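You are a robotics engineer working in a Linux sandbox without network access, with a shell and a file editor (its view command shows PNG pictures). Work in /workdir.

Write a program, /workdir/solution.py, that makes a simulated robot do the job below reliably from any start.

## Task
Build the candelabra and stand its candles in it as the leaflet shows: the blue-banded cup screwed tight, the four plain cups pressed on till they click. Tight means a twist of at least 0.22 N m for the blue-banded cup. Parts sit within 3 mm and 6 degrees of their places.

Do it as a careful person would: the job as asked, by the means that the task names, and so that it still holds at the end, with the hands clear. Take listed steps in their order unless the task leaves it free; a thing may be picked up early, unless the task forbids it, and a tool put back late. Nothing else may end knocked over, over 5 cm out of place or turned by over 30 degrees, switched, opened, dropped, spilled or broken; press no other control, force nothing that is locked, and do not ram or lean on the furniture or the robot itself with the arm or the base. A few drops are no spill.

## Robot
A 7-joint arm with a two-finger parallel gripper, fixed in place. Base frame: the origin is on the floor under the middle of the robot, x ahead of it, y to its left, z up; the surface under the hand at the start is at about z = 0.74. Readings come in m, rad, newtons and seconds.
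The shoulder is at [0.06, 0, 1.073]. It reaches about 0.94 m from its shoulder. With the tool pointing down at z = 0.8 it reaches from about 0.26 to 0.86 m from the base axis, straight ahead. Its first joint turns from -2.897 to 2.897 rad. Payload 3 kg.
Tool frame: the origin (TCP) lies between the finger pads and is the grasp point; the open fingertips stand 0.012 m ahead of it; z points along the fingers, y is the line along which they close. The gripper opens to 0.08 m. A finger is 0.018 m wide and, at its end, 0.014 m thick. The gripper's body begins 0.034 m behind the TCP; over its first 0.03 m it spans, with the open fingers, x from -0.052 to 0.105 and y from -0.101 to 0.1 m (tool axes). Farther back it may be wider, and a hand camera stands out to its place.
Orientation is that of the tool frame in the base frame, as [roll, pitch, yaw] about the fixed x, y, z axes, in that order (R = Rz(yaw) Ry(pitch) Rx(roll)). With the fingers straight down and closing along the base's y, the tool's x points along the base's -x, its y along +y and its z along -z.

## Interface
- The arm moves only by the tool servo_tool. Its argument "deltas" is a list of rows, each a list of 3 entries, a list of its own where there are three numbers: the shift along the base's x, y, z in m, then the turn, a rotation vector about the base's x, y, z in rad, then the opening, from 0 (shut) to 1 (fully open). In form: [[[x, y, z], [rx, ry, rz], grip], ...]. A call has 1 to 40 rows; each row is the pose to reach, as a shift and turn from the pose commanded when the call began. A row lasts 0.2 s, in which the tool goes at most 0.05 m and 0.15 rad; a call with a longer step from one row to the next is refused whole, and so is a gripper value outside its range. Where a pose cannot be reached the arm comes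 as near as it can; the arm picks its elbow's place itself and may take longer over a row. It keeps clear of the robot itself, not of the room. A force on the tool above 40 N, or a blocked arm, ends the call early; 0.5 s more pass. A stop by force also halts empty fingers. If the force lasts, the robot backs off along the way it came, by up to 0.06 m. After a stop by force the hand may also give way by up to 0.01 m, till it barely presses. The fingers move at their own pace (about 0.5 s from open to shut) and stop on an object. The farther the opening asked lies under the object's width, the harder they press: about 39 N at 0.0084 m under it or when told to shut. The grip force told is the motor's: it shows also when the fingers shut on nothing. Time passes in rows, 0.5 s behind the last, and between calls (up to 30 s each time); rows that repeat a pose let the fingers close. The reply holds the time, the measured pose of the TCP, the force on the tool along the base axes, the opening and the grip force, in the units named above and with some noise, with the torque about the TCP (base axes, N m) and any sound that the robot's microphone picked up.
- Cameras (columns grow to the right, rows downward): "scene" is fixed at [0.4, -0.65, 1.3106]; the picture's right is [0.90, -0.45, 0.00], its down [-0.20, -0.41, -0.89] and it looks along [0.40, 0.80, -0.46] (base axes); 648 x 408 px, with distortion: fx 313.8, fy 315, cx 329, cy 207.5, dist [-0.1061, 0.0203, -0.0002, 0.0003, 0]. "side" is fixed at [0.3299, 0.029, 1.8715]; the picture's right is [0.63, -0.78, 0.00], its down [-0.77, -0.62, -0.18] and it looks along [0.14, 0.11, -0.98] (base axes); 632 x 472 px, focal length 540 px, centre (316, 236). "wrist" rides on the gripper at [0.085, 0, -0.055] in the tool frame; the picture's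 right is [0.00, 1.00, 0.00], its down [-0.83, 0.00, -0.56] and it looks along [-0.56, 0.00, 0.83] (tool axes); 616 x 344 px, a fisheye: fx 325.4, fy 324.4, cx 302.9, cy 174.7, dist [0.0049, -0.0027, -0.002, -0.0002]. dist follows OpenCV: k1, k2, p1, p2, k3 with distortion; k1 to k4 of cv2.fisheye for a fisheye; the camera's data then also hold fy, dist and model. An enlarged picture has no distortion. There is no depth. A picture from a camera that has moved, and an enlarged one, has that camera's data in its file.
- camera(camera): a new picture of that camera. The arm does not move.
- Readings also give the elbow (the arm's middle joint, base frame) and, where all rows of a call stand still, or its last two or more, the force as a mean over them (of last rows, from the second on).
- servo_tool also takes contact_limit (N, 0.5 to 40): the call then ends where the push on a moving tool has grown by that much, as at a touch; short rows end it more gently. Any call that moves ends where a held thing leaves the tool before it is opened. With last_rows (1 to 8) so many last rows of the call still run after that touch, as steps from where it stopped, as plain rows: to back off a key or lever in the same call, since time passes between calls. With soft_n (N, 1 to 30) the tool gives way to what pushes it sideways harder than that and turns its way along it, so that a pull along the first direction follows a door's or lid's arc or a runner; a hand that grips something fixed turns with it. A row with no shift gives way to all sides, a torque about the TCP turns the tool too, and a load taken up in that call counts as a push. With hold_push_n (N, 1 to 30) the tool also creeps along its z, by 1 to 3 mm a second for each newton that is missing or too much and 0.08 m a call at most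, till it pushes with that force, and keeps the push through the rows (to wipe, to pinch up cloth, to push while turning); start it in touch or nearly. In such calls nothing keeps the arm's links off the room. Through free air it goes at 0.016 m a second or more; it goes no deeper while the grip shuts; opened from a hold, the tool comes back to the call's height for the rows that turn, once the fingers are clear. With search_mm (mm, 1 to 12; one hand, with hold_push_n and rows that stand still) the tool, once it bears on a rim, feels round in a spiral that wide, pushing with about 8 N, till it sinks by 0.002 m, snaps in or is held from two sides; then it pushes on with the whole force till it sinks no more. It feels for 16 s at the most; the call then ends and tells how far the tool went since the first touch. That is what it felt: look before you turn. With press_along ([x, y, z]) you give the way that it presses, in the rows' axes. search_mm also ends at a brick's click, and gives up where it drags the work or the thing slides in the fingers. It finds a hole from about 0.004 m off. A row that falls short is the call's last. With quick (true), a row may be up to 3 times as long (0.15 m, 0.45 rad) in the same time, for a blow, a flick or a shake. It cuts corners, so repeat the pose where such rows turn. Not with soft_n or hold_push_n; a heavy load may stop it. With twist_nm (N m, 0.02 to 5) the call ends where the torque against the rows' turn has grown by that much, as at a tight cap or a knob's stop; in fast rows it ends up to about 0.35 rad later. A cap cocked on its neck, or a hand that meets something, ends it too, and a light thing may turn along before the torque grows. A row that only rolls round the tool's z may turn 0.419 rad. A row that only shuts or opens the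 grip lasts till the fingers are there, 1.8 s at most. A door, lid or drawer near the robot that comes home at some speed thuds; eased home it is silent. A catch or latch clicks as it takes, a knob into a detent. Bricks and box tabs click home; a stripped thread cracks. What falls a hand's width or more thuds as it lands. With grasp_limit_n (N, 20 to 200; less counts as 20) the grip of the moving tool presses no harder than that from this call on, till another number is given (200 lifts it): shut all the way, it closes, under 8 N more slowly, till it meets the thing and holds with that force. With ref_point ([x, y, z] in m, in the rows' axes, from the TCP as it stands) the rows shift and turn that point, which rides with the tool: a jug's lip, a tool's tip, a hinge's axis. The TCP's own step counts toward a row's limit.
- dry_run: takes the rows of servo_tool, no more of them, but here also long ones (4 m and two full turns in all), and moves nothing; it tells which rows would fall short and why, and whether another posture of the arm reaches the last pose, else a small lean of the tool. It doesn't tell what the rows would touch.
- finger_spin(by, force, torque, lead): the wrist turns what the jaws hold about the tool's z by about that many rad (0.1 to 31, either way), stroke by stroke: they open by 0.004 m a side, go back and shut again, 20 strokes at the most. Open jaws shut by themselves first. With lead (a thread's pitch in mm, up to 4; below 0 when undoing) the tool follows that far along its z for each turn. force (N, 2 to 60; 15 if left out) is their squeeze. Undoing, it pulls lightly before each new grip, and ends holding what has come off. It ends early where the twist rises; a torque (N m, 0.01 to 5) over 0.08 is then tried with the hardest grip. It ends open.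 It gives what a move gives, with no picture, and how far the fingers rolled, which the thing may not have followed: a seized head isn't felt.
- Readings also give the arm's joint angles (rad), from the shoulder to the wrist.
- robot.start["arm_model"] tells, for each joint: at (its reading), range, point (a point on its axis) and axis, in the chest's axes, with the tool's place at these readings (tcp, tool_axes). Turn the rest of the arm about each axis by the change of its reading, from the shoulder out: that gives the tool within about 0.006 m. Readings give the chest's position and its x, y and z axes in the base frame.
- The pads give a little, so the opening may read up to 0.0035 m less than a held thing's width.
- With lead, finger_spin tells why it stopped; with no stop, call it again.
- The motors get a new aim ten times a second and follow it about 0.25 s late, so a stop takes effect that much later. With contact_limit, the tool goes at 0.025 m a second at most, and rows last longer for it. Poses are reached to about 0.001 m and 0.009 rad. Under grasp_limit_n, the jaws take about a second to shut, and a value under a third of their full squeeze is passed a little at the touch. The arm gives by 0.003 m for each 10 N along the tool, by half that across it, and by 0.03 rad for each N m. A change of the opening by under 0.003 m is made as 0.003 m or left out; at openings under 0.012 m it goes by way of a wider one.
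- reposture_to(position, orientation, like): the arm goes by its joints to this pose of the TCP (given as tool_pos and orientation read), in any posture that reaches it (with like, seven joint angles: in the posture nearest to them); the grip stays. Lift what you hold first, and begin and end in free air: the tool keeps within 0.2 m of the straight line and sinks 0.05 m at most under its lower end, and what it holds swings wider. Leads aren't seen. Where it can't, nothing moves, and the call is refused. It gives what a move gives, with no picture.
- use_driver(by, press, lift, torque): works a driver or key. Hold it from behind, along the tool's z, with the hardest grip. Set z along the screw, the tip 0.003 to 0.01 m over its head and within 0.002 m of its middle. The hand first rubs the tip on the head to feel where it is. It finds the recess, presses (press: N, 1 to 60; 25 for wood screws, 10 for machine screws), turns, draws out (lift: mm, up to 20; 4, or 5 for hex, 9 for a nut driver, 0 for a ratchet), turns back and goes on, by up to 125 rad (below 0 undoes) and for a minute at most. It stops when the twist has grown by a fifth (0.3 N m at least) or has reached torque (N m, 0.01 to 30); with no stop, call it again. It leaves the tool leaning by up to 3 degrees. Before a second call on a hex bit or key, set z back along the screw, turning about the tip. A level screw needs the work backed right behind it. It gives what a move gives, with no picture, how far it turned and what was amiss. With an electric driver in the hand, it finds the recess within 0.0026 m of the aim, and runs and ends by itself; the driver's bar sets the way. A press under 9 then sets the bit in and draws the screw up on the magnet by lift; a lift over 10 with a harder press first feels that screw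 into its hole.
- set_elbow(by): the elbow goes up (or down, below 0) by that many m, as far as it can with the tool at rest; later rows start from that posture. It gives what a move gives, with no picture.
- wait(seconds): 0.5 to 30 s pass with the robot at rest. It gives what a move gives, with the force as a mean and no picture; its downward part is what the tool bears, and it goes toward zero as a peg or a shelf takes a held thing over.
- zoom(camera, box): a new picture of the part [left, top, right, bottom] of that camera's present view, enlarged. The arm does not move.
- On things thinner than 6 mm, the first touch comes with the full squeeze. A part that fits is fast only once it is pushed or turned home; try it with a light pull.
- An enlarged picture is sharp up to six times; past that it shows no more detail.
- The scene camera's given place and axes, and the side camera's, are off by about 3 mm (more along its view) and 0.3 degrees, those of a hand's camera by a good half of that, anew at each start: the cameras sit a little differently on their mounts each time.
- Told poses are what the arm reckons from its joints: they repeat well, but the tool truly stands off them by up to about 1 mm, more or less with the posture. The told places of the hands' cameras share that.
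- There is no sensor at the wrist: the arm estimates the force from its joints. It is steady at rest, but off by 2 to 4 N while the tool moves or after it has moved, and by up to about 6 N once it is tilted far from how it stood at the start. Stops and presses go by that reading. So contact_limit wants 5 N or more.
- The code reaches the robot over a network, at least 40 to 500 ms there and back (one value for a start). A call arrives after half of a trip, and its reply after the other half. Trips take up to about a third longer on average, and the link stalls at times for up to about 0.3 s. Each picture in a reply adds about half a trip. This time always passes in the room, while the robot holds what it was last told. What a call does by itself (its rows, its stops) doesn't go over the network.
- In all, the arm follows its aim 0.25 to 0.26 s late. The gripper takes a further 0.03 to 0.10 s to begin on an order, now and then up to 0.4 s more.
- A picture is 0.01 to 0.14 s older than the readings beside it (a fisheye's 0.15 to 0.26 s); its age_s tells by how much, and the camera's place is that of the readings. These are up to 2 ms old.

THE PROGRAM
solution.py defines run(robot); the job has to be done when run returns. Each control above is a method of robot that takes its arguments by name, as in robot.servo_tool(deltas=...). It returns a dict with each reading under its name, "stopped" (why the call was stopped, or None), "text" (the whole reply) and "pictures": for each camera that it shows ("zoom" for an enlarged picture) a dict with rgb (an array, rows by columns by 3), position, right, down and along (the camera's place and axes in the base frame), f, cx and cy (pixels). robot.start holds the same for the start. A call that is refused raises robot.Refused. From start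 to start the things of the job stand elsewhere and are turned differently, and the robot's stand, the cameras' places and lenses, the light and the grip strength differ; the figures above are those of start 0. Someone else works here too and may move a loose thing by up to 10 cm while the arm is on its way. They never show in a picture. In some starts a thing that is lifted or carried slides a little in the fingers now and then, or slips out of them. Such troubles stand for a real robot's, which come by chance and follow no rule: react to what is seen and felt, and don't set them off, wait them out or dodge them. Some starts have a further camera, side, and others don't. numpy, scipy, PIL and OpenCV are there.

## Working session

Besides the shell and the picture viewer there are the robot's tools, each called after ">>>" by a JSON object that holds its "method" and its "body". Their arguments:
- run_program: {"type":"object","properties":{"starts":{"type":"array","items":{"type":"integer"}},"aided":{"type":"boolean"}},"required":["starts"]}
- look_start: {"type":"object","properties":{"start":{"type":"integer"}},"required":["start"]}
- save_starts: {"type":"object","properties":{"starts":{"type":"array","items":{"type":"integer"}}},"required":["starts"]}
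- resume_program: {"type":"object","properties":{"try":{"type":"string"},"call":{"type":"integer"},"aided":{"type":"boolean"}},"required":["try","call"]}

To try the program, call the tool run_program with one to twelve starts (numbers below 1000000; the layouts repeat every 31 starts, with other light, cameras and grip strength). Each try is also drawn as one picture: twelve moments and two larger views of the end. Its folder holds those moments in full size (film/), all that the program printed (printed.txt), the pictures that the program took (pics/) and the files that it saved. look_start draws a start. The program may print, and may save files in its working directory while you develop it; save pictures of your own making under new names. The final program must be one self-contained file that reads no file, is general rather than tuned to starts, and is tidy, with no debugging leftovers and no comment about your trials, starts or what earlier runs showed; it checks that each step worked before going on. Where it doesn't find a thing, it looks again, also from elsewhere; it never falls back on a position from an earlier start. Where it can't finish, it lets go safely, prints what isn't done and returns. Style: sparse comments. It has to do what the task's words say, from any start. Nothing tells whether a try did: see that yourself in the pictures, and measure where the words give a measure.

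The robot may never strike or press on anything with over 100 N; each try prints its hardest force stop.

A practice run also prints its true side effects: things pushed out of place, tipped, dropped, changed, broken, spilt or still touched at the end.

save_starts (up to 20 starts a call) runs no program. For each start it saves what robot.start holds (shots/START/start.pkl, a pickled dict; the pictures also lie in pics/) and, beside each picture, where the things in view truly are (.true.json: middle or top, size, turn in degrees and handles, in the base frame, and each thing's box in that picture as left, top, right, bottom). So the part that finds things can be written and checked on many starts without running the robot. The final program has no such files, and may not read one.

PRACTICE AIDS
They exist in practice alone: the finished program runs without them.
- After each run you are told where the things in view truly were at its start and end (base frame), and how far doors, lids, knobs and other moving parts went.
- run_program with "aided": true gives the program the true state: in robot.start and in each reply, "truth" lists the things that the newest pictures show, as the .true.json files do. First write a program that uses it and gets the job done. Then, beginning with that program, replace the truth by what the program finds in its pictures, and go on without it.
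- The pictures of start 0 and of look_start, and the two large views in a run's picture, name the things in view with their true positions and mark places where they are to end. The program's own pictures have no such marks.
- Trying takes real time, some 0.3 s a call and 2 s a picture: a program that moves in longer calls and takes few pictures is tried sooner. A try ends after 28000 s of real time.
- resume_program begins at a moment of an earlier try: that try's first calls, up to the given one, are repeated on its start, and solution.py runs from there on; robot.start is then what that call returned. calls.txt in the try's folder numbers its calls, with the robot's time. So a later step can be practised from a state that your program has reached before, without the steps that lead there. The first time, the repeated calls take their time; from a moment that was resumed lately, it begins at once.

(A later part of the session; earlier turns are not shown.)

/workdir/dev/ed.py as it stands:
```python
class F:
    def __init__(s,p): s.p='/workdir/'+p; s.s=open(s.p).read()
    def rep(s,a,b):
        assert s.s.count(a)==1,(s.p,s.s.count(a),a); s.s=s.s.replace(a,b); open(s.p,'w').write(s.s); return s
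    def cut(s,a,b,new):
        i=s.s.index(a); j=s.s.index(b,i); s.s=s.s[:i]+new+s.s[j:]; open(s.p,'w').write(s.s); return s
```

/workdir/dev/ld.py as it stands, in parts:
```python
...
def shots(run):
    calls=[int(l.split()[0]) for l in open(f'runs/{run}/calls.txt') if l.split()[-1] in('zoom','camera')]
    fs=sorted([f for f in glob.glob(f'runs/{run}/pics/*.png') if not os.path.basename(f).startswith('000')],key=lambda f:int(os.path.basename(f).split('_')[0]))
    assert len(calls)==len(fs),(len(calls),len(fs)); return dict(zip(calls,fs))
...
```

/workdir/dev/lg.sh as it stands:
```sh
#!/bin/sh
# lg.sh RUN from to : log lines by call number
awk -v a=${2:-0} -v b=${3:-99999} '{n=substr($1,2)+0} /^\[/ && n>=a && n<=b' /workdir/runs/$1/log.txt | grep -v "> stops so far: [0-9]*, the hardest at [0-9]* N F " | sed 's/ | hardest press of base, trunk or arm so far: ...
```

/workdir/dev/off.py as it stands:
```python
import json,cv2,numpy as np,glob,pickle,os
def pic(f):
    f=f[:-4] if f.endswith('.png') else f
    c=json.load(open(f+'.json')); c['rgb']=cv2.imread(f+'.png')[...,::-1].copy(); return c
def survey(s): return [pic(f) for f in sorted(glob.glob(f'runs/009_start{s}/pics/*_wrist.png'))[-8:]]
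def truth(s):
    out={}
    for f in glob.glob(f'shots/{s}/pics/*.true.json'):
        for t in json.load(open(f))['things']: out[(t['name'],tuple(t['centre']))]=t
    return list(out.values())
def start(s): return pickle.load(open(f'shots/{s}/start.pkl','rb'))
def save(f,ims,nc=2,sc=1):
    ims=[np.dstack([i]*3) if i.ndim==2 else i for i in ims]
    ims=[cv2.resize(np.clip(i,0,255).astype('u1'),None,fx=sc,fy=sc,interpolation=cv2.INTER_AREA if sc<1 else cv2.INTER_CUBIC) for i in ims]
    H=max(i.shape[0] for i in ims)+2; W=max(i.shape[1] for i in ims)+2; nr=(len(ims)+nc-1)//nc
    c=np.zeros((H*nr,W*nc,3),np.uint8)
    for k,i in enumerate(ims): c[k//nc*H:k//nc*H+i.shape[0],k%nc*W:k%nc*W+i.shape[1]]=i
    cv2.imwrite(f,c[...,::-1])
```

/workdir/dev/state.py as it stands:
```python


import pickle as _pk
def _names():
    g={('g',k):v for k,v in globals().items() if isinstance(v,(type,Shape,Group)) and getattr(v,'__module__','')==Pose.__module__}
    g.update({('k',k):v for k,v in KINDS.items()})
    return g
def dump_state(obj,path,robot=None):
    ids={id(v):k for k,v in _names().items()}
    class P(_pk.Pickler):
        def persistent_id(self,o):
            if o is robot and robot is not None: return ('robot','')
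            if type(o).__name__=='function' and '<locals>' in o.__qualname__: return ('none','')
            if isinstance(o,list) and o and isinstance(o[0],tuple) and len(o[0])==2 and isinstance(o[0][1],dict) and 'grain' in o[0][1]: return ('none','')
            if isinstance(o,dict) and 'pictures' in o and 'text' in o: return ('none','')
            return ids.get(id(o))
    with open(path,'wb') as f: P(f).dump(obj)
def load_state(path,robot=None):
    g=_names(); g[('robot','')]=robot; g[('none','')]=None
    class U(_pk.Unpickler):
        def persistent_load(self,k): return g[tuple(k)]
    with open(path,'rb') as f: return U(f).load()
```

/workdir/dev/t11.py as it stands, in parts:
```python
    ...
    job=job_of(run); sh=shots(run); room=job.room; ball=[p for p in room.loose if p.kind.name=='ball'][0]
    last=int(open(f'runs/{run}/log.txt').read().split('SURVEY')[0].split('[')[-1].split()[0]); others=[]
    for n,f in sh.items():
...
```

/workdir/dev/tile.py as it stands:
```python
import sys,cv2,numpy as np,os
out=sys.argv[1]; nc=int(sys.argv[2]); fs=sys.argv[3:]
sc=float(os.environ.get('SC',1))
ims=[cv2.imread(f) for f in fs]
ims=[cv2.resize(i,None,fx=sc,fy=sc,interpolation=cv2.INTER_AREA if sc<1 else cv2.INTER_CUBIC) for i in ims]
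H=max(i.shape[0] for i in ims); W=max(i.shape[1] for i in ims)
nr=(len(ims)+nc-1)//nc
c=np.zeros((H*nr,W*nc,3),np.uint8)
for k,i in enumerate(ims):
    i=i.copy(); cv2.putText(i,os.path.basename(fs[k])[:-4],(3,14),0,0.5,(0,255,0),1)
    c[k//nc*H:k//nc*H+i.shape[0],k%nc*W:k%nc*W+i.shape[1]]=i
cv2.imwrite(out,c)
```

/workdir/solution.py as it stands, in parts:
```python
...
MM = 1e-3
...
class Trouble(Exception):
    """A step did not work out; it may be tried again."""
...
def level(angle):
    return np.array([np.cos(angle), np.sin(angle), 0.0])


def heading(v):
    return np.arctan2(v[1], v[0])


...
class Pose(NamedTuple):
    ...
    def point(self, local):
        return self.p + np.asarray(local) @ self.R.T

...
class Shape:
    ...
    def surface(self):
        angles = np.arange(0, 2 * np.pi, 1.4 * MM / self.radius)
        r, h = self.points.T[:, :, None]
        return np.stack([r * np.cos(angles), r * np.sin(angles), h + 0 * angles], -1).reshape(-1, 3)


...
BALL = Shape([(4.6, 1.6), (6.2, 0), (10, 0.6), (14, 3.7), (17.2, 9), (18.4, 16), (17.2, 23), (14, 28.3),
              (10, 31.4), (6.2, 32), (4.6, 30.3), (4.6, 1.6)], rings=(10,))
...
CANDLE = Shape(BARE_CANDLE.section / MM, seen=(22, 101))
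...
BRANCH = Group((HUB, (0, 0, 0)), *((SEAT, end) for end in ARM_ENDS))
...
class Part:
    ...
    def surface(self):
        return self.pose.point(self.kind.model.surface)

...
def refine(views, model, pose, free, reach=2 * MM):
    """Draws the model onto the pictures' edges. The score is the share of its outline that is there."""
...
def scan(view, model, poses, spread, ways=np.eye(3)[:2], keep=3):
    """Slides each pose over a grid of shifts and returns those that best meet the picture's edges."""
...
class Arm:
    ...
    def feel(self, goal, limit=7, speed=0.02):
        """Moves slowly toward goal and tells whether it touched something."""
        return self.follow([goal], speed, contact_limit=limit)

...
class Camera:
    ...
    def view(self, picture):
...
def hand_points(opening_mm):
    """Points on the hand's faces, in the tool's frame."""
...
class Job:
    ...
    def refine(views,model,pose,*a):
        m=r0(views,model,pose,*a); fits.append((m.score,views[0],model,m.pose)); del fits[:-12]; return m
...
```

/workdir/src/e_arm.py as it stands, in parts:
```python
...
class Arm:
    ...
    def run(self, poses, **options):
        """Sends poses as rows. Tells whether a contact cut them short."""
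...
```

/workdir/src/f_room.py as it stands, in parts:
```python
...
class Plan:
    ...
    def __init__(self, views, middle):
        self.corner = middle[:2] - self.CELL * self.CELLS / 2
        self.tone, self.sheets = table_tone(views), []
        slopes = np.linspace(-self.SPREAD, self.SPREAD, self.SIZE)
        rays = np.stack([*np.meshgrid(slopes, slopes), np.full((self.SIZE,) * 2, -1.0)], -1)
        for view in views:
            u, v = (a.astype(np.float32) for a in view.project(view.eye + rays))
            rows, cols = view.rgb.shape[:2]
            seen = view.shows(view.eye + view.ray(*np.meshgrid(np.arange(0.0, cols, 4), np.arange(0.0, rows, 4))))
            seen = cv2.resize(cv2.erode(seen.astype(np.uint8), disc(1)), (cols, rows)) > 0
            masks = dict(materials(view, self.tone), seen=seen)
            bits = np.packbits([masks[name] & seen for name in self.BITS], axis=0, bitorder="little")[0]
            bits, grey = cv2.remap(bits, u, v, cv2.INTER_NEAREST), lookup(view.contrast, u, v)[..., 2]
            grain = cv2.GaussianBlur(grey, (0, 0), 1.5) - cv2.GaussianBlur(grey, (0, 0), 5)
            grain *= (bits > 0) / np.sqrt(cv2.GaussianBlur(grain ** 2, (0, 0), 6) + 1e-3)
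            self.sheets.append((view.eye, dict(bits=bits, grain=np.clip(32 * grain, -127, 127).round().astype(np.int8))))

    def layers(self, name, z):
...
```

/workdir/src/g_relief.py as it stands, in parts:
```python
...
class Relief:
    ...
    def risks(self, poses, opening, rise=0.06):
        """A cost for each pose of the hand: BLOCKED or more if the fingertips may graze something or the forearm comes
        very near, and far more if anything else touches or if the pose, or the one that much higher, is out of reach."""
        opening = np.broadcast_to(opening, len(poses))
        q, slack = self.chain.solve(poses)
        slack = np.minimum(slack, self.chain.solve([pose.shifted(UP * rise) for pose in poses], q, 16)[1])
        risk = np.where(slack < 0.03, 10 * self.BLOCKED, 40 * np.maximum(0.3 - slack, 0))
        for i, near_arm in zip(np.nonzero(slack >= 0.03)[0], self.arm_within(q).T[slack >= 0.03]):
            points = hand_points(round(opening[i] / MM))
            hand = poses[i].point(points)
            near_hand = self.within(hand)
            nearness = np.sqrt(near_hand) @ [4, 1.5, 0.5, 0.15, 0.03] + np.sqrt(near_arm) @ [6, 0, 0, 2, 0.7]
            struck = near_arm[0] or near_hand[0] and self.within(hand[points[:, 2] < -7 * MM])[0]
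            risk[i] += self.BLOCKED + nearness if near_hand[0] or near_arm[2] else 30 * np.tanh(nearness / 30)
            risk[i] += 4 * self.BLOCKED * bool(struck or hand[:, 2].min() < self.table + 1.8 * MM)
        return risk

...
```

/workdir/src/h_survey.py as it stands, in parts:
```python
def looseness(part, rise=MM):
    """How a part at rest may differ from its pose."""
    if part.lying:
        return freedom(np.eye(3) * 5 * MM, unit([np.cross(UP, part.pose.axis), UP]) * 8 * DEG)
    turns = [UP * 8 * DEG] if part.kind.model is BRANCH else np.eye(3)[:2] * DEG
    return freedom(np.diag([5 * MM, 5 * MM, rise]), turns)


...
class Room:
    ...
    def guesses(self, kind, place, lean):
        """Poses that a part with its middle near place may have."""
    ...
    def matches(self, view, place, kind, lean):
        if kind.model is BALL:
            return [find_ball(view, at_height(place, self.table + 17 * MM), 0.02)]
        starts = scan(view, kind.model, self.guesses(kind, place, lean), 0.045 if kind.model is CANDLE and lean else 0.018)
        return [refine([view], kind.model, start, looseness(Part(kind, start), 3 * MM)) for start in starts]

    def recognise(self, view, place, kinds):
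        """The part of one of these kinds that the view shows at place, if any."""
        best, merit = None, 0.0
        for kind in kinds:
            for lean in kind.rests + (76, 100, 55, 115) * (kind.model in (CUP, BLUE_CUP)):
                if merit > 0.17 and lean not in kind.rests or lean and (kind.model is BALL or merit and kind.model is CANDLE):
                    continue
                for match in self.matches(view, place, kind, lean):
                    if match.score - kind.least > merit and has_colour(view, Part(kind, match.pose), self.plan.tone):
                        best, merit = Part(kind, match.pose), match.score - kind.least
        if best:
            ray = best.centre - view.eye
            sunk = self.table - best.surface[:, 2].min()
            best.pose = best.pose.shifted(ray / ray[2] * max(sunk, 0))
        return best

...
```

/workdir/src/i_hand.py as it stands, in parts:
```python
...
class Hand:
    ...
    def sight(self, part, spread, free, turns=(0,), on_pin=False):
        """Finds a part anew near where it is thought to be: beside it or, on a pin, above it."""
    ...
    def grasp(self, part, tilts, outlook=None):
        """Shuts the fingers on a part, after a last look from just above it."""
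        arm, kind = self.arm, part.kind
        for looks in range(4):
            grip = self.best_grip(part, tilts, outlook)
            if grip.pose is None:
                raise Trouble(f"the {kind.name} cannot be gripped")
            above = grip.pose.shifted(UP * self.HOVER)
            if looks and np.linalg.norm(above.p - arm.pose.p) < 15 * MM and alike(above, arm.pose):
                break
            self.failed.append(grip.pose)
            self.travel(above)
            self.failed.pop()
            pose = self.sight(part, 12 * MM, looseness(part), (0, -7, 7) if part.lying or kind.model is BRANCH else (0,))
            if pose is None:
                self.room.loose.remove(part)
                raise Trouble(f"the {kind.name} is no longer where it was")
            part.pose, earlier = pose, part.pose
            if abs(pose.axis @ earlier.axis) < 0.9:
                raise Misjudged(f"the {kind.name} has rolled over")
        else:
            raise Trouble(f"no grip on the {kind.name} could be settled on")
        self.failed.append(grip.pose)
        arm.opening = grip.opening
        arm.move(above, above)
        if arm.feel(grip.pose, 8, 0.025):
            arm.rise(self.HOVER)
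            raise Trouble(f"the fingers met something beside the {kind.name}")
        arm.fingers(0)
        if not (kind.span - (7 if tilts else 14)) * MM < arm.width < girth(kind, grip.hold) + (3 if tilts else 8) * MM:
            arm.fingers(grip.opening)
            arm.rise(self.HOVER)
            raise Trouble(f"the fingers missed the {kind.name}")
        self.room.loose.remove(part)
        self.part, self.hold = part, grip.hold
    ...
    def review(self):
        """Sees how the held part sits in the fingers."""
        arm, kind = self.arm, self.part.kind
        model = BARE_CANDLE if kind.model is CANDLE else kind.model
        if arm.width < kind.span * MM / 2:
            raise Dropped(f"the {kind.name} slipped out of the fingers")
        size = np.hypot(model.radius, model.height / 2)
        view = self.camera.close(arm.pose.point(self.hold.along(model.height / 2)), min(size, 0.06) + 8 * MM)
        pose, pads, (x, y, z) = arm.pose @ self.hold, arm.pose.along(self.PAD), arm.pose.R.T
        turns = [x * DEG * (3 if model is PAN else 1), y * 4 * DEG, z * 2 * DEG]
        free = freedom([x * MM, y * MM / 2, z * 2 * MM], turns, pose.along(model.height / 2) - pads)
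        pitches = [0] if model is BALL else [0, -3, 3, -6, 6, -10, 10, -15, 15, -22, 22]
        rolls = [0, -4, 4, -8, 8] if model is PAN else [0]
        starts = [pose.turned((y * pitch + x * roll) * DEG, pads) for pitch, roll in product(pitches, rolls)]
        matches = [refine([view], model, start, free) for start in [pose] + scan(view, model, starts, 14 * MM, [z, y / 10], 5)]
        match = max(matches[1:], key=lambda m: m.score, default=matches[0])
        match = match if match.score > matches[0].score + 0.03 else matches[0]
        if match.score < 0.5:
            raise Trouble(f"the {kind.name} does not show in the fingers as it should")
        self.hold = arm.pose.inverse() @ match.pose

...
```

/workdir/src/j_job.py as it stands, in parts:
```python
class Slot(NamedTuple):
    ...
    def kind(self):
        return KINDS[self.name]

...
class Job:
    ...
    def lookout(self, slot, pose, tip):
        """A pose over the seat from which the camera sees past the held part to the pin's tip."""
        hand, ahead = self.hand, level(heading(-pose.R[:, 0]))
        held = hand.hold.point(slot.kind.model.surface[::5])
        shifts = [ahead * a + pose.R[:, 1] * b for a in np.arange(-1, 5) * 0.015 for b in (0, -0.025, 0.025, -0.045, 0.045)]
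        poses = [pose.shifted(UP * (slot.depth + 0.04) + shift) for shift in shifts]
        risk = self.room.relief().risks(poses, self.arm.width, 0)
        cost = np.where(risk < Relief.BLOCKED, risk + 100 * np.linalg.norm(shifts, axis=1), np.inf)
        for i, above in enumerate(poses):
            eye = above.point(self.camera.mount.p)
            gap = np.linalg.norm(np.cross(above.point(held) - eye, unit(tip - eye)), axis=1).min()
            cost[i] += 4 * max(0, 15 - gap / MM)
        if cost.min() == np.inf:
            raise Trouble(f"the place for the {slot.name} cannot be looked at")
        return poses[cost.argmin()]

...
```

View /workdir/runs/033_start11/fits/0265_find_seatFAIL.jpg

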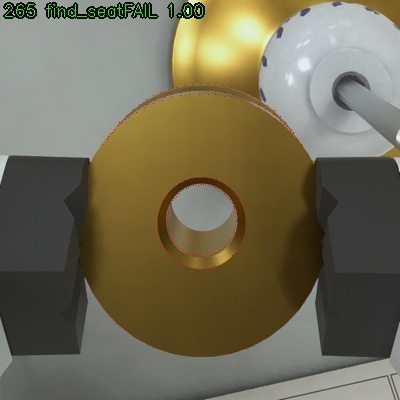

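```bash
cd /workdir && ls runs/033_start11/pics | grep -E "26[0-9]" ; sed -n 260,268p runs/033_start11/calls.txt | cut -c1-200; cat dev/ld.py | head -70
```

```text
260 474.5 s servo_tool
261 476.7 s servo_tool
262 481.6 s servo_tool
263 483.4 s servo_tool
264 483.5 s zoom
265 483.9 s zoom
266 485.1 s wait
267 490.8 s servo_tool
268 493.4 s servo_tool
class Refused(Exception): pass
import sys,time; sys.path.insert(0,'dev')
from off import *
exec(''.join(open(f).read() for f in sorted(glob.glob('src/*.py'))))
np.set_printoptions(precision=2,suppress=True,linewidth=170)
def rig(s):
    class Rb: start=start(s); Refused=ValueError
    arm=Arm(Rb); return arm,Camera(arm)
def load(run,s):
    d=pickle.load(open(f'runs/{run}_start{s}/sv.pkl','rb')); arm,cam=rig(s); base=arm.robot.start['pictures']['wrist']; vs=[]
    cam.mount=Pose(*d['mount'])
    for rgb,c,t in d['views']:
        arm.pose=Pose(*t); told=arm.pose@cam.MOUNT; cam.errors=[]
        vs.append(cam.view(dict(base,rgb=rgb,position=told.p,right=told.R[:,0],down=told.R[:,1],along=told.R[:,2])))
    return arm,cam,vs
def col(H): return cv2.applyColorMap((np.sqrt(np.clip(H,0,.32)/.32)*255).astype('u1'),cv2.COLORMAP_TURBO)[...,::-1]
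def replay(run,s):
    arm,cam=rig(s); fs=sorted(glob.glob(f'runs/{run}_start{s}/pics/*.png'))
    def view(f):
        p=pic(f); told=Pose(np.array(p['position']),np.array([p[k] for k in('right','down','along')]).T)
        arm.pose=told@cam.MOUNT.inverse(); cam.errors=[]; return cam.view(p)
    zs=[f for f in fs if 'zoom' in f]; ws=[f for f in fs if 'wrist' in f][1:]
    it=iter(zs[:2]); cam.close=lambda *a:view(next(it)); cam.calibrate()
    return arm,cam,[view(f) for f in ws],[view(f) for f in zs[2:]]
def overlay(v,model,pose,sc=1,im=None,c=(255,0,0)):
    im=cv2.resize(np.clip(v.rgb,0,255).astype('u1'),None,fx=sc,fy=sc) if im is None else im
    X=v.outline(model,pose,1.5*MM)[0]
    for a,b in zip(*v.project(X)): cv2.circle(im,(int((a+.5)*sc),int((b+.5)*sc)),0,c,-1)
    return im
def text(im,t,y=12): cv2.putText(im,t,(2,y),0,.4,(0,0,0),2); cv2.putText(im,t,(2,y),0,.4,(0,255,0),1); return im
def shots(run):
    calls=[int(l.split()[0]) for l in open(f'runs/{run}/calls.txt') if l.split()[-1] in('zoom','camera')]
    fs=sorted([f for f in glob.glob(f'runs/{run}/pics/*.png') if not os.path.basename(f).startswith('000')],key=lambda f:int(os.path.basename(f).split('_')[0]))
    assert len(calls)==len(fs),(len(calls),len(fs)); return dict(zip(calls,fs))
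exec(open('dev/state.py').read())
def job_of(run,call=None):
    fs=sorted(glob.glob(f'runs/{run}/state_*.pkl')); f=[x for x in fs if call is None or int(x[-8:-4])<=call] or fs
    return load_state(f[-1] if call else f[0])
def view_of(job,f,width=None):
    p=pic(f); cam=job.camera; told=Pose(np.array(p['position']),np.array([p[k] for k in('right','down','along')]).T)
    e=np.median(cam.errors,axis=0); job.arm.pose=Pose(told.p+e[:3],turn(e[3:])@told.R)@cam.MOUNT.inverse()
    if width: job.arm.width=width
    return cam.view(p)
```

```bash
cd /workdir && cat > /tmp/a.py <<'E'
exec(open('dev/ld.py').read())
sh=shots('033_start11'); print(sh[264],sh[265])
import subprocess
subprocess.run(['python','dev/tile.py','pics/t.png','3',sh[264],sh[265],sh[377]])
E
python /tmp/a.py
```

```text
runs/033_start11/pics/305_zoom.png runs/033_start11/pics/306_zoom.png
```

View /workdir/pics/t.png

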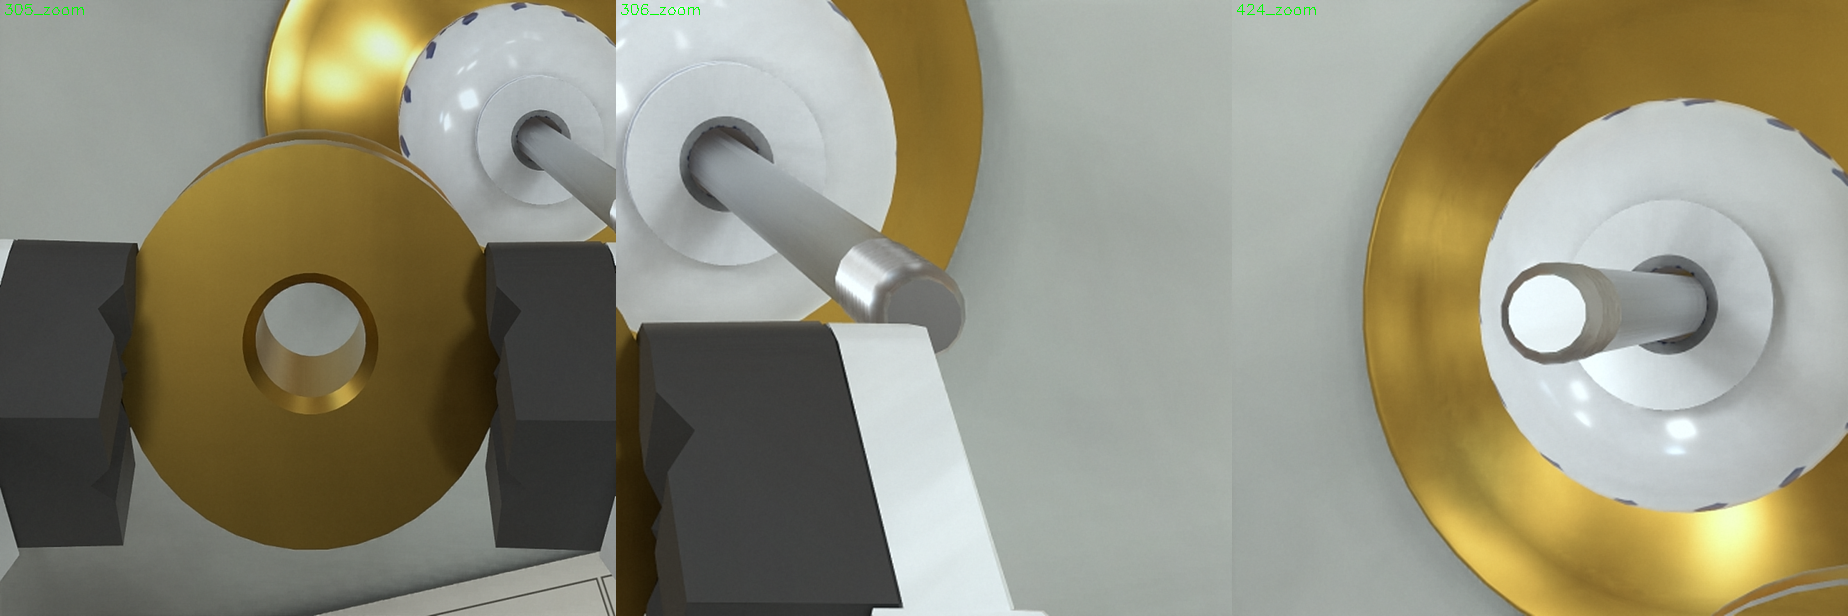

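```bash
cd /workdir && cat > /tmp/a.py <<'E'
exec(open('dev/ld.py').read())
a=shots('033_start9'); b=shots('033_start13')
import subprocess
subprocess.run(['python','dev/tile.py','pics/t.png','3',a[459],b[533]])
E
python /tmp/a.py; dev/lg.sh 033_start9 500 600 | head -30;  dev/lg.sh 033_start13 600 700 | head -30
```

```text
[629 t1545] SURVEY table 0.7404 {'plain cup': 1, 'blue candle': 4, 'cream candle': 1} cpu 209
[632 t1555] sight branch 0.87 (541.2 439.2 111.8) lean 0.1@142 [-0.7 -0.2  0.3]
[632 t1555] follow_arms -0.2
[635 t1566] sight plain cup 0.94 (143.2 670.6 21.4) lean 87.2@22 [0.2 0.1 0.2]
[638 t1575] shut w29.6
[638 t1575] GRASP plain cup (166.2 680.1 25.4) f-158 t30 w29.6 32N q [ 1.2  1.1  0.2  1.2  0.3  1.2 -2.4]
[643 t1593] review 1.00 d [ 0.3 -0.  -0.3] turn [-0.1 -0.6 -0.1] w29.6
[645 t1598] RELEASE (655.2 125.7 25.2) f-120 t-58 part (656.5 128.1 0.0) lean 0.7@-54 w29.6 q [ 0.4  0.7 -0.4  2.1  2.   1.   0.5]
[649 t1616] TWISTED False [ 0.5  0.5 -0.3  2.   0.2  0.7 -3.6] [ 0.4  0.7 -0.2  1.9  0.3  0.5 -3.6] [ 0.   0.7  0.2  2.  -0.2  0.5 -3.3] 0.01 [0 0 0 0 0] [0 0 0 0 0]
[654 t1626] sight plain cup 0.90 (657.1 128.4 0.5) lean 0.5@34 [0.6 0.3 0. ]
[657 t1634] shut w30.0
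[657 t1634] GRASP plain cup (657.0 129.0 27.5) f-150 t-0 w30.0 33N q [ 0.1  0.7  0.1  2.  -0.1  0.5 -3.4]
[660 t1641] review 0.97 d [-0.2 -0.   0.4] turn [-0.  -0.2 -0. ] w30.0
[661 t1641] seat 0.96 (537.3 351.3 136.7) lean 0.0@0 [-0.1 -0.2  0. ]
[662 t1644] lower from (537.2 350.7 153.7) lean 0.4@135
[664 t1650] lowered True 0.7 (537.7 351.0 137.4) lean 0.4@135 F [-1.4 -0.2  5. ]
[665 t1652]   <servo_tool>  F [-3.5 -1.9 11.5] z164.6 w30.0 
[666 t1655]   <servo_tool>  F [-2.7 -1.9 14.8] z164.5 w30.0 
[667 t1657]   <servo_tool>  F [-3.4 -2.4 16.9] z164.4 w30.0 
[668 t1660]   <servo_tool> heard: snap F [-8.1 -5.  22. ] z163.2 w30.0 
[669 t1662]   <servo_tool>  F [1.7 1.6 3.3] z163.3 w30.0 
[669 t1662] RELEASE (537.6 351.2 163.3) f-144 t-1 part (537.7 351.2 135.9) lean 0.5@173 w30.0 q [ 0.3  0.4  0.3  2.1 -0.2  0.7 -3. ]
[673 t1668] sight plain cup 0.97 (537.6 351.1 136.4) lean 0.3@52 [ 0.3 -0.2 -0.3]
[673 t1668] == done fit plain cup on arm 4  real 819 cpu 220
[676 t1678] sight blue candle 0.97 (769.2 280.9 6.5) lean 0.2@-8 [-0.4 -0.7  0. ]
[679 t1686] shut w20.0
[679 t1686] GRASP blue candle (769.3 280.4 87.2) f150 t-0 w20.0 33N q [ 0.3  1.   0.1  1.2 -0.1  1.  -2.2]
[682 t1693] review 0.83 d [-0.8 -0.8  1.1] turn [ 0.6 -0.9  0. ] w20.0
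[683 t1693] seat 0.90 (629.6 435.1 153.4) lean 0.0@0 [-0.3  0.7  0. ]
[684 t1697] lower from (629.6 434.6 180.3) lean 1.0@143
```

View /workdir/pics/t.png

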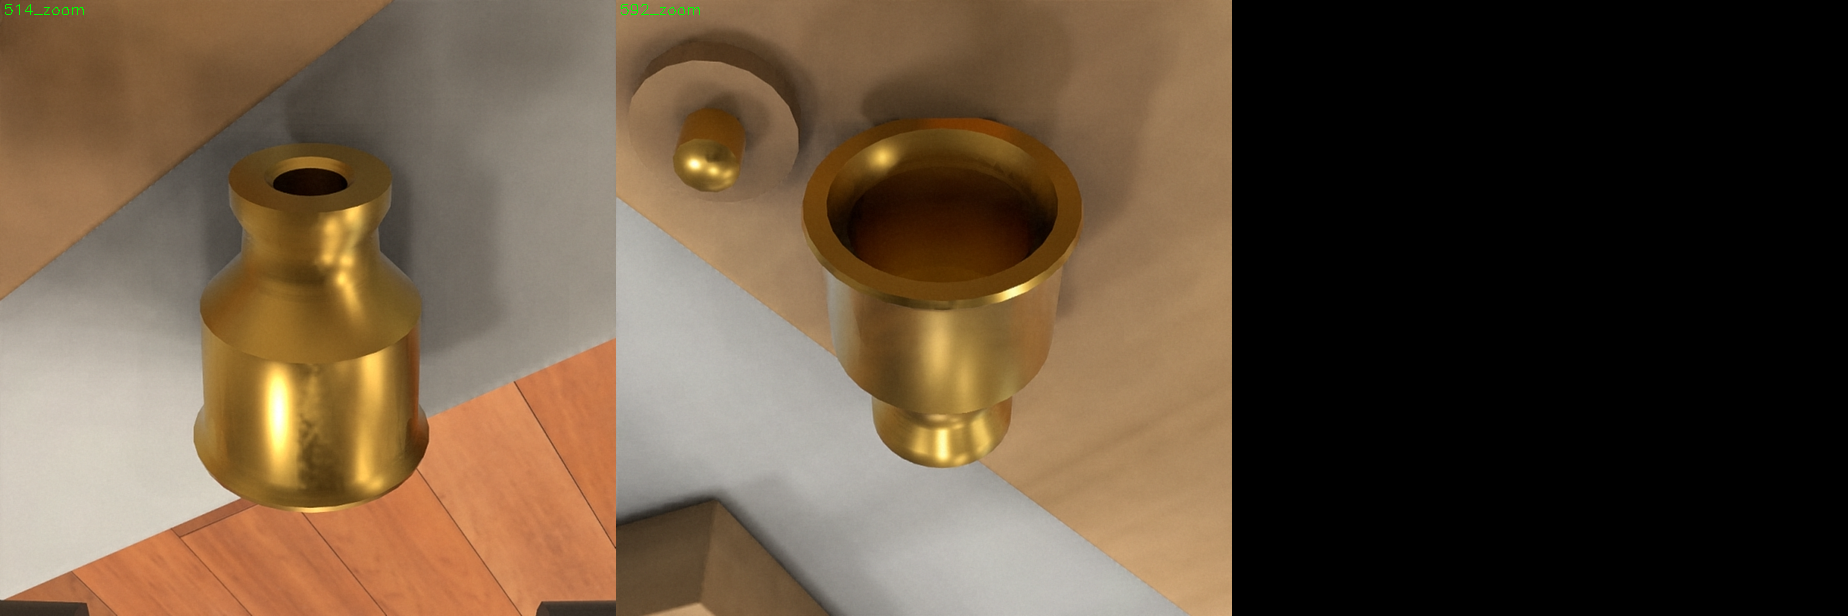

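```bash
cd /workdir && cp -r src /tmp/src_ctx7 && cat > /tmp/e.py <<'E'
exec(open('dev/ed.py').read())
F('src/j_job.py').rep('''        """A pose over the seat from which the camera sees past the held part to the pin's tip."""
        hand, ahead = self.hand, level(heading(-pose.R[:, 0]))
        held = hand.hold.point(slot.kind.model.surface[::5])
        shifts = [ahead * a + pose.R[:, 1] * b for a in np.arange(-1, 5) * 0.015 for b in (0, -0.025, 0.025, -0.045, 0.045)]
''','''        """A pose over the seat from which the camera sees past the fingers and the held part to the pin's tip."""
        hand, ahead = self.hand, level(heading(-pose.R[:, 0]))
        fingers = hand_points(round(self.arm.width / MM))
        held = np.vstack([hand.hold.point(slot.kind.model.surface[::5]), fingers[fingers[:, 2] > -20 * MM]])
        shifts = [(ahead * a + pose.R[:, 1] * b) * MM for a in range(-15, 61, 15) for b in (0, -25, 25, -45, 45)]
''')
F('src/i_hand.py').rep('''            if grip.pose is None:
                raise Trouble(f"the {kind.name} cannot be gripped")''','''            if grip.pose is None:
                raise (Misjudged if looks else Trouble)(f"the {kind.name} cannot be gripped")''').rep('''        if arm.feel(grip.pose, 8, 0.025):
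''','''        if arm.feel(grip.pose, 8, 0.025) and arm.feel(grip.pose, 6, 0.012):
''')
E
python /tmp/e.py; ./build.sh; awk 'length>120{print FILENAME": "FNR": "length}' src/*.py; python -m pyflakes solution.py 2>&1 | head; cat dev/fk.py | head -60
```

```text
src/f_room.py: 65: 121
src/g_relief.py: 54: 121
src/h_survey.py: 110: 123
src/h_survey.py: 118: 126
src/i_hand.py: 218: 121
src/i_hand.py: 260: 127
python3.13: No module named pyflakes
exec(open('dev/ld.py').read()); exec(open('dev/state.py').read())
class Fake:
    Refused=KeyError
    def __init__(s,st):
        s.start=st; s.ch=Chain(st); s.q=np.array(st['joint angles']); s.w=.08; s.t=0; s.calls=0
        s.pose=Pose(np.array(st['tool_pos']),Rotation.from_euler('xyz',st['orientation']).as_matrix()); s.shut=False
    def reply(s,text=''):
        s.calls+=1
        return {'tool_pos':s.pose.p,'orientation':Rotation.from_matrix(s.pose.R).as_euler('xyz'),'width':s.w,'joint angles':s.q,'stopped':None,'text':text}
    def servo_tool(s,deltas,**o):
        p0=s.pose; last=p0; text='click' if 'hold_push_n' in o else ''
        for d,r,g in deltas:
            p=Pose(p0.p+d,turn(r)@p0.R)
            assert np.linalg.norm(p.p-last.p)<.05 and np.linalg.norm(turn_between(last.R,p.R))<.15
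            last=p; s.t+=.2
        for d,r,g in deltas[::-4][::-1]:
            p=Pose(p0.p+d,turn(r)@p0.R); q,sl=s.ch.solve([p],s.q,14); s.q=q[0]
            if np.linalg.norm(s.ch.forward(q)[0][0]-p.p)>.004: print('   !! unreachable',p.p,s.q)
        s.pose=last; s.w=g*.08 or (s.w if s.shut else girth(s.kind,s.last["g"].hold)); s.shut=not g; return s.reply(text)
    def reposture_to(s,position,orientation,like):
        print('{repost}',end=' '); s.pose=Pose(np.array(position),Rotation.from_euler('xyz',orientation).as_matrix()); s.q=np.array(like)
    def wait(s,seconds): return s.reply()
    def finger_spin(s,**k): return s.reply('rose to the torque')
for spec in sys.argv[1:]:
    t0=time.time(); run,call,count=(spec.split(',')+['0','19'])[:3]; S=int(run.split('start')[1]); old=job_of(run,int(call))
    rb=Fake(start(S)); job=Job(rb); room=old.room; room.arm,room.camera=job.arm,job.camera
    job.room=job.hand.room=room; hand=job.hand; job.foot,job.placed,job.fast=old.foot,old.placed,old.fast
    n=len([1 for sl,p in old.placed.items() if p]); job.done=LEAFLET[:n]; job.placed={sl:p for sl,p in zip(LEAFLET,old.placed.values())}
    for p in room.loose+room.built: p.kind=KINDS[p.kind.name]
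    if S==11 and not n: room.loose.append(Part(KINDS['stem'],Pose(np.array([.915,.267,.74])))); room.fixed[room.footprint(room.loose[-1],.012)]=0
    room.find_again=lambda p:room.add(p); job.follow_arms=lambda:None
    job.arm.rise_to(1.15)
    hand.sight=lambda part,*a:part.pose; hand.review=lambda:None; job.camera.close=lambda *a:None
    locate=lambda v,m,poses,*a:Match(poses[0],1)
    def desc(p): return '(%d,%d,%d) f%d t%d'%(*(p.p*1e3-[0,0,740]),heading(-p.R[:,0])/DEG,np.arcsin(-p.R[2,0])/DEG)
    g0=hand.grasp; r0=hand.release; b0=hand.best_grip; p0=job.placing; last={}
    def bg(*a): last['g']=b0(*a); return last['g']
    def grasp(part,*a):
        rb.span=None; rb.kind=part.kind; rb.last=last; g0(part,*a); print('%-7s lean%3d'%(part.kind.name[:7],part.pose.lean/DEG),desc(job.arm.pose),'c%.0f'%last['g'].cost,end=' -> ')
    def release(*a): print(desc(job.arm.pose),'[%.0fs]'%(time.time()-t0)); return r0(*a)
    hand.grasp=grasp; hand.release=release; hand.best_grip=bg
    c0=Relief.crowding; t1=hand.travel; cs=[]
    def crowding(self,*a): cs.append(c0(self,*a)); return cs[-1]
    def travel(goal,*a):
        cs.clear(); t1(goal,*a)
        if min(cs,default=1): print('{crowd %d}'%min(cs,default=-1),end=' ')
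    Relief.crowding=crowding; hand.travel=travel
    print('== start',S)
    try:
        if not n: job.make_room(0)
        for slot in LEAFLET[n:n+int(count)]: job.fit(slot,0); job.done.append(slot)
    except Trouble as e: print('TROUBLE',e)
    Relief.crowding=c0
    print('sim %.0f calls %d'%(rb.t,rb.calls))
```

```bash
cd /workdir && cat > /tmp/e.py <<'E'
exec(open('dev/ed.py').read())
F('src/f_room.py').rep('''            self.sheets.append((view.eye, dict(bits=bits, grain=np.clip(32 * grain, -127, 127).round().astype(np.int8))))
''','''            grain = np.clip(32 * grain, -127, 127).round().astype(np.int8)
            self.sheets.append((view.eye, dict(bits=bits, grain=grain)))
''')
F('src/g_relief.py').rep('''        """A cost for each pose of the hand: BLOCKED or more if the fingertips may graze something or the forearm comes
        very near, and far more if anything else touches or if the pose, or the one that much higher, is out of reach."""''','''        """A cost for each pose of the hand. It is BLOCKED or more if the fingertips may graze something or the
        forearm comes very near, and far more if anything else touches or if there is no reach to rise from it."""''')
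F('src/h_survey.py').rep('''        starts = scan(view, kind.model, self.guesses(kind, place, lean), 0.045 if kind.model is CANDLE and lean else 0.018)
''','''        spread = 0.045 if kind.model is CANDLE and lean else 0.018
        starts = scan(view, kind.model, self.guesses(kind, place, lean), spread)
''').rep('''                if merit > 0.17 and lean not in kind.rests or lean and (kind.model is BALL or merit and kind.model is CANDLE):
                    continue
''','''                needless = kind.model is BALL or merit and kind.model is CANDLE
                if merit > 0.17 and lean not in kind.rests or lean and needless:
                    continue
''')
F('src/i_hand.py').rep('''            pose = self.sight(part, 12 * MM, looseness(part), (0, -7, 7) if part.lying or kind.model is BRANCH else (0,))
''','''            turns = (0, -7, 7) if part.lying or kind.model is BRANCH else (0,)
            pose = self.sight(part, 12 * MM, looseness(part), turns)
''').rep('''        matches = [refine([view], model, start, free) for start in [pose] + scan(view, model, starts, 14 * MM, [z, y / 10], 5)]
        match = max(matches[1:], key=lambda m: m.score, default=matches[0])
        match = match if match.score > matches[0].score + 0.03 else matches[0]
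''','''        unmoved = refine([view], model, pose, free)
        moved = [refine([view], model, start, free) for start in scan(view, model, starts, 14 * MM, [z, y / 10], 5)]
        match = max([unmoved, *moved], key=lambda m: m.score + 0.03 * (m is unmoved))
''')
E
python /tmp/e.py; ./build.sh; awk 'length>120{print FILENAME": "FNR": "length}' src/*.py
cat > /tmp/u.py <<'E'
import ast,re,collections
s=open('/workdir/solution.py').read(); t=ast.parse(s)
names=collections.Counter(re.findall(r'[A-Za-z_]\w*',s))
for n in ast.walk(t):
    if isinstance(n,(ast.FunctionDef,ast.ClassDef)) and names[n.name]<2: print('unused def',n.name)
    if isinstance(n,ast.Name) and isinstance(n.ctx,ast.Store) and names[n.id]<2: print('unused',n.id)
    if isinstance(n,ast.Attribute) and isinstance(n.ctx,ast.Store) and len(re.findall(r'\.'+n.attr+r'\b',s))<2: print('unused attr',n.attr)
    if isinstance(n,ast.alias) and names[n.asname or n.name]<2: print('unused import',n.name)
    if isinstance(n,ast.FunctionDef):
        used={x.id for x in ast.walk(n) if isinstance(x,ast.Name) and isinstance(x.ctx,ast.Load)}
        for a in n.args.args:
            if a.arg not in used and a.arg!='self': print('unused arg',n.name,a.arg)
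        for x in ast.walk(n):
            if isinstance(x,ast.Name) and isinstance(x.ctx,ast.Store) and x.id not in used and x.id!='_': print('unused local',n.name,x.id)
E
python /tmp/u.py
sed "s/^    print('== start',S)/    l0=job.lookout; job.lookout=lambda sl,po,ti:(lambda r:(print('[look %d %d]'%tuple(np.round([(r.p-po.p)@level(heading(-po.R[:,0]))*1e3,(r.p-po.p)@po.R[:,1]*1e3])),end=' '),r)[1])(l0(sl,po,ti))\n    print('== start',S)/" dev/fk.py > /tmp/fk2.py; (timeout 550 python /tmp/fk2.py 033_start11,254,18 > /tmp/o1 2>&1 & timeout 550 python /tmp/fk2.py 033_start14,0,19 > /tmp/o2 2>&1; wait); cat /tmp/o1 /tmp/o2 | cut -c1-150
```

```text
unused def __matmul__
unused def on_level
unused arg edges eye
unused arg edges step
unused def __str__
unused arg make_room attempt
unused arg look_over attempt
unused attr reply
== start 11
collar  lean  0 (334,233,17) f-30 t-39 c6 -> [look 30 23] (529,373,113) f-21 t-38 [3s]
branch  lean  0 (604,78,42) f-31 t0 c0 -> [look 15 0] (527,374,158) f-51 t0 [5s]
ball    lean  0 (441,239,21) f0 t0 c0 -> [look 0 0] (527,374,160) f0 t0 [9s]
pan     lean  0 (125,527,32) f0 t0 c1 -> [look 15 0] (527,374,184) f-6 t0 [15s]
blue-ba lean  0 (267,284,30) f45 t-21 c8 -> (660,40,27) f39 t-22 [20s]
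blue-ba lean  0 (659,39,28) f44 t0 c0 -> [look 0 0] (527,374,204) f44 t0 [22s]
pan     lean  0 (186,465,32) f14 t0 c1 -> [look 15 0] (614,364,142) f33 t0 [28s]
pan     lean  0 (247,404,31) f59 t0 c1 -> [look 15 0] (537,462,142) f44 t0 [33s]
pan     lean  0 (273,489,31) f75 t0 c1 -> [look 15 0] (440,384,142) f30 t0 [37s]
pan     lean  0 (211,551,31) f44 t0 c1 -> [look 15 0] (517,287,142) f47 t0 [41s]
plain c lean 87 (430,646,18) f119 t0 c0 -> (662,35,17) f120 t0 [51s]
plain c lean 87 (663,34,17) f120 t30 c1 -> (657,41,25) f140 t-57 [54s]
plain c lean  0 (659,39,27) f135 t0 c1 -> [look 0 0] (614,364,161) f133 t0 [57s]
plain c lean 87 (199,357,17) f-93 t11 c10 -> (657,44,17) f-60 t12 [65s]
{repost} plain c lean 87 (656,45,17) f-60 t29 c1 -> (661,37,25) f-60 t-57 [69s]
plain c lean  0 (659,40,27) f-59 t0 c1 -> [look 0 0] (537,462,161) f-60 t0 [72s]
plain c lean 87 (378,305,18) f11 t0 c1 -> (656,36,17) f39 t0 [81s]
plain c lean 87 (654,35,17) f39 t29 c1 -> (661,37,25) f-59 t-57 [85s]
plain c lean  0 (659,40,27) f-60 t0 c1 -> [look 0 0] (440,384,161) f-44 t0 [89s]
plain c lean 87 (267,739,18) f29 t0 c5 -> (655,31,17) f28 t0 [98s]
plain c lean 87 (658,33,17) f80 t30 c1 -> (657,41,25) f140 t-57 [102s]
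plain c lean  0 (659,39,27) f135 t0 c1 -> [look 0 0] (517,287,161) f117 t0 [105s]
blue ca lean  0 (811,147,86) f119 t0 c0 -> [look 15 0] (614,364,231) f123 t0 [112s]
blue ca lean  0 (772,184,86) f119 t0 c0 -> [look 15 0] (537,462,231) f119 t0 [117s]
{repost} blue ca lean  0 (695,256,86) f120 t0 c3 -> [look 15 0] (440,384,231) f120 t0 [122s]
blue ca lean  0 (849,111,86) f135 t-12 c4 -> [look 15 0] (517,287,231) f137 t-12 [126s]
cream c lean  0 (734,220,86) f120 t0 c0 -> [look 15 0] (527,374,273) f113 t0 [131s]
sim 624 calls 380
== start 14
ball    lean  0 (554,380,20) f15 t-12 c6 -> (780,-19,18) f19 t-12 [6s]
plain c lean 87 (511,460,17) f4 t0 c3 -> (418,648,16) f0 t0 [10s]
stem    lean  0 (718,-100,47) f45 t-39 c0 -> [look 60 1] (463,298,100) f51 t-39 [13s]
collar  lean  0 (341,236,16) f120 t-39 c8 -> [look 30 -24] (461,298,113) f126 t-39 [17s]
branch  lean  0 (646,53,41) f135 t0 c0 -> [look 15 0] (462,297,157) f126 t0 [20s]
ball    lean  0 (779,-19,19) f119 t0 c0 -> [look 0 0] (462,297,159) f113 t0 [24s]
pan     lean  0 (236,413,31) f135 t0 c1 -> [look 15 0] (462,297,183) f141 t0 [30s]
blue-ba lean  0 (193,546,36) f-135 t0 c1 -> [look 0 0] (462,297,204) f-143 t0 [33s]
pan     lean  0 (174,474,31) f-149 t0 c1 -> [look 15 0] (549,284,141) f-164 t0 [39s]
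pan     lean  0 (260,499,31) f-165 t0 c1 -> [look 15 0] (475,384,141) f-137 t0 [44s]
pan     lean  0 (322,437,31) f-135 t0 c1 -> [look 15 0] (375,310,141) f-150 t0 [48s]
pan     lean  0 (297,352,31) f0 t0 c4 -> [look 15 -1] (449,210,141) f43 t0 [52s]
plain c lean 87 (135,418,16) f-88 t29 c3 -> (696,21,24) f-79 t-57 [56s]
plain c lean  0 (695,24,26) f-75 t0 c1 -> [look 0 0] (549,284,161) f-54 t0 [59s]
plain c lean 87 (417,648,19) f0 t29 c15 -> (698,19,24) f-60 t-57 [67s]
plain c lean  0 (695,24,26) f-59 t0 c1 -> [look 0 0] (475,384,161) f-47 t0 [70s]
plain c lean 87 (335,658,23) f115 t0 c10 -> (698,19,22) f119 t0 [79s]
plain c lean 87 (699,18,16) f120 t29 c1 -> (693,25,24) f140 t-57 [83s]
plain c lean  0 (695,24,26) f135 t0 c1 -> [look 0 0] (375,310,161) f129 t0 [87s]
plain c lean 87 (449,551,17) f14 t0 c6 -> (697,23,16) f23 t0 [97s]
plain c lean 87 (700,19,16) f140 t29 c1 -> (693,25,24) f140 t-57 [100s]
plain c lean  0 (695,24,26) f135 t0 c1 -> [look 0 0] (449,210,161) f128 t0 [104s]
blue ca lean  0 (778,209,86) f135 t0 c0 -> [look 15 0] (549,284,230) f135 t0 [110s]
blue ca lean  0 (818,174,85) f135 t0 c1 -> [look 15 0] (475,384,230) f132 t0 [115s]
blue ca lean  0 (738,243,85) f135 t0 c2 -> [look 15 0] (375,310,230) f134 t0 [120s]
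blue ca lean  0 (659,313,85) f180 t11 c5 -> [look 15 0] (449,210,230) f178 t11 [125s]
cream c lean  0 (698,279,86) f180 t12 c4 -> [look 15 0] (462,297,272) f-173 t11 [129s]
sim 652 calls 381
```

```bash
cd /workdir && grep -H "PRINT" runs/0{29,30,31,32,33}_*/log.txt | grep -v "is built" | sed 's/runs\///; s/\/log.txt//' | cut -c1-150 | awk '{k=$1; sub(/:.*/,"",k); c[k]++; if(c[k]<=6) print}'
```

```text
029_start0:[217 t412] PRINT branch in the middle: the branch is no longer where it was
029_start0:[308 t555] PRINT branch in the middle: the part slipped out of the fingers
029_start0:[478 t1058] PRINT plain cup on arm 1: the part slipped out of the fingers
029_start1:[151 t253] PRINT the foot is no longer where it was
029_start1:[609 t1376] PRINT plain cup on arm 4: the arm met something on its way
029_start1:[611 t1380] PRINT plain cup on arm 4: the arm met something on its way
029_start1:[613 t1383] PRINT plain cup on arm 4: the arm met something on its way
029_start1:[615 t1386] PRINT plain cup on arm 4: the arm met something on its way
029_start1:[617 t1390] PRINT plain cup on arm 4: the arm met something on its way
029_start2:[169 t289] PRINT the part slipped out of the fingers
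029_start2:[271 t466] PRINT stem in the middle: a pose was out of reach
029_start3:[178 t328] PRINT the foot is no longer where it was
029_start3:[341 t671] PRINT stem in the middle: it is not home yet
029_start3:[418 t801] PRINT stem in the middle: the stem cannot be gripped
029_start3:[536 t1010] PRINT collar in the middle: it is not home yet
029_start3:[624 t1162] PRINT collar in the middle: it is not home yet
029_start3:[775 t1432] PRINT branch in the middle: it is not home yet
030_start3:[211 t428] PRINT the part slipped out of the fingers
030_start3:[350 t762] PRINT ball in the middle: the ball does not go on
030_start3:[488 t1003] PRINT ball in the middle: the ball does not go on
030_start3:[662 t1314] PRINT ball in the middle: the ball does not go on
030_start3:[815 t1578] PRINT ball in the middle: the ball does not go on
030_start3:[966 t1847] PRINT ball in the middle: the ball does not go on
030_start4:[203 t453] PRINT stem in the middle: the arm met something on its way
030_start4:[300 t638] PRINT stem in the middle: the arm met something on its way
030_start4:[406 t840] PRINT stem in the middle: the arm met something on its way
030_start4:[514 t1036] PRINT stem in the middle: a pose was out of reach
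030_start4:[629 t1253] PRINT stem in the middle: the arm met something on its way
030_start4:[732 t1447] PRINT stem in the middle: the arm met something on its way
030_start5:[372 t834] PRINT pan on arm 4: no pan was found
030_start5:[455 t945] PRINT pan on arm 4: no pan was found
031_start10:[320 t635] PRINT blue-banded cup in the middle: the part slipped out of the fingers
031_start10:[410 t938] PRINT pan on arm 2: the part slipped out of the fingers
031_start10:[591 t1345] PRINT plain cup on arm 4: the plain cup cannot be gripped
031_start10:[669 t1444] PRINT plain cup on arm 4: the plain cup cannot be gripped
031_start10:[774 t1591] PRINT plain cup on arm 4: the plain cup cannot be gripped
031_start10:[876 t1726] PRINT plain cup on arm 4: the plain cup cannot be gripped
031_start11:[164 t261] PRINT stem in the middle: no stem was found
031_start11:[260 t400] PRINT stem in the middle: no stem was found
031_start11:[389 t642] PRINT stem in the middle: no stem was found
031_start11:[504 t826] PRINT stem in the middle: no stem was found
031_start11:[613 t989] PRINT stem in the middle: no stem was found
031_start11:[734 t1183] PRINT stem in the middle: no stem was found
031_start12:[541 t1211] PRINT plain cup on arm 4: the plain cup cannot be gripped
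031_start12:[649 t1389] PRINT plain cup on arm 4: the plain cup cannot be gripped
031_start12:[775 t1620] PRINT plain cup on arm 4: the plain cup cannot be gripped
031_start12:[889 t1821] PRINT plain cup on arm 4: the plain cup cannot be gripped
031_start12:[1021 t2056] PRINT plain cup on arm 4: the plain cup cannot be gripped
031_start12:[1156 t2287] PRINT plain cup on arm 4: the plain cup cannot be gripped
031_start4:[235 t517] PRINT branch in the middle: the part slipped out of the fingers
031_start4:[386 t972] PRINT pan on arm 4: the part slipped out of the fingers
031_start4:[423 t1072] PRINT plain cup on arm 1: the part slipped out of the fingers
031_start4:[684 t1704] PRINT plain cup on arm 4: the part slipped out of the fingers
031_start6:[186 t327] PRINT the part slipped out of the fingers
031_start6:[201 t360] PRINT the fingers missed the plain cup
031_start6:[329 t580] PRINT the fingers missed the plain cup
031_start7:[509 t1143] PRINT plain cup on arm 4: the plain cup cannot be gripped
031_start7:[602 t1279] PRINT plain cup on arm 4: the plain cup cannot be gripped
031_start7:[713 t1470] PRINT plain cup on arm 4: the plain cup cannot be gripped
031_start7:[836 t1678] PRINT plain cup on arm 4: the plain cup cannot be gripped
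031_start7:[947 t1863] PRINT plain cup on arm 4: the plain cup cannot be gripped
031_start7:[1064 t2058] PRINT plain cup on arm 4: the plain cup cannot be gripped
031_start8:[269 t548] PRINT ball in the middle: the ball does not go on
032_start10:[424 t922] PRINT plain cup on arm 1: the part slipped out of the fingers
032_start10:[600 t1314] PRINT plain cup on arm 4: the part slipped out of the fingers
032_start12:[255 t473] PRINT branch in the middle: the branch does not show in the fingers as it should
032_start12:[366 t647] PRINT branch in the middle: the branch is no longer where it was
032_start12:[704 t1379] PRINT plain cup on arm 2: the fingers met something beside the plain cup
032_start12:[838 t1608] PRINT plain cup on arm 2: the plain cup is no longer where it was
032_start12:[1047 t1966] PRINT plain cup on arm 3: the part slipped out of the fingers
032_start6:[195 t346] PRINT stem in the middle: the part slipped out of the fingers
032_start6:[574 t1330] PRINT plain cup on arm 4: the part slipped out of the fingers
032_start7:[629 t1359] PRINT blue candle on arm 2: the blue candle is no longer where it was
032_start7:[774 t1585] PRINT blue candle on arm 4: the blue candle is no longer where it was
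032_start7:[882 t1747] PRINT cream candle in the middle: no cream candle was found
032_start7:[967 t1864] PRINT cream candle in the middle: no cream candle was found
032_start7:[1112 t2063] PRINT cream candle in the middle: no cream candle was found
033_start11:[265 t483] PRINT collar in the middle: the place for the collar is not where it was
033_start11:[723 t1538] PRINT plain cup on arm 4: the part slipped out of the fingers
033_start11:[741 t1591] PRINT plain cup on arm 4: the part slipped out of the fingers
033_start13:[533 t1376] PRINT plain cup on arm 4: the plain cup cannot be gripped
033_start9:[462 t1052] PRINT plain cup on arm 2: the fingers met something beside the plain cup
033_start9:[740 t1572] PRINT plain cup on arm 4: the part slipped out of the fingers
```

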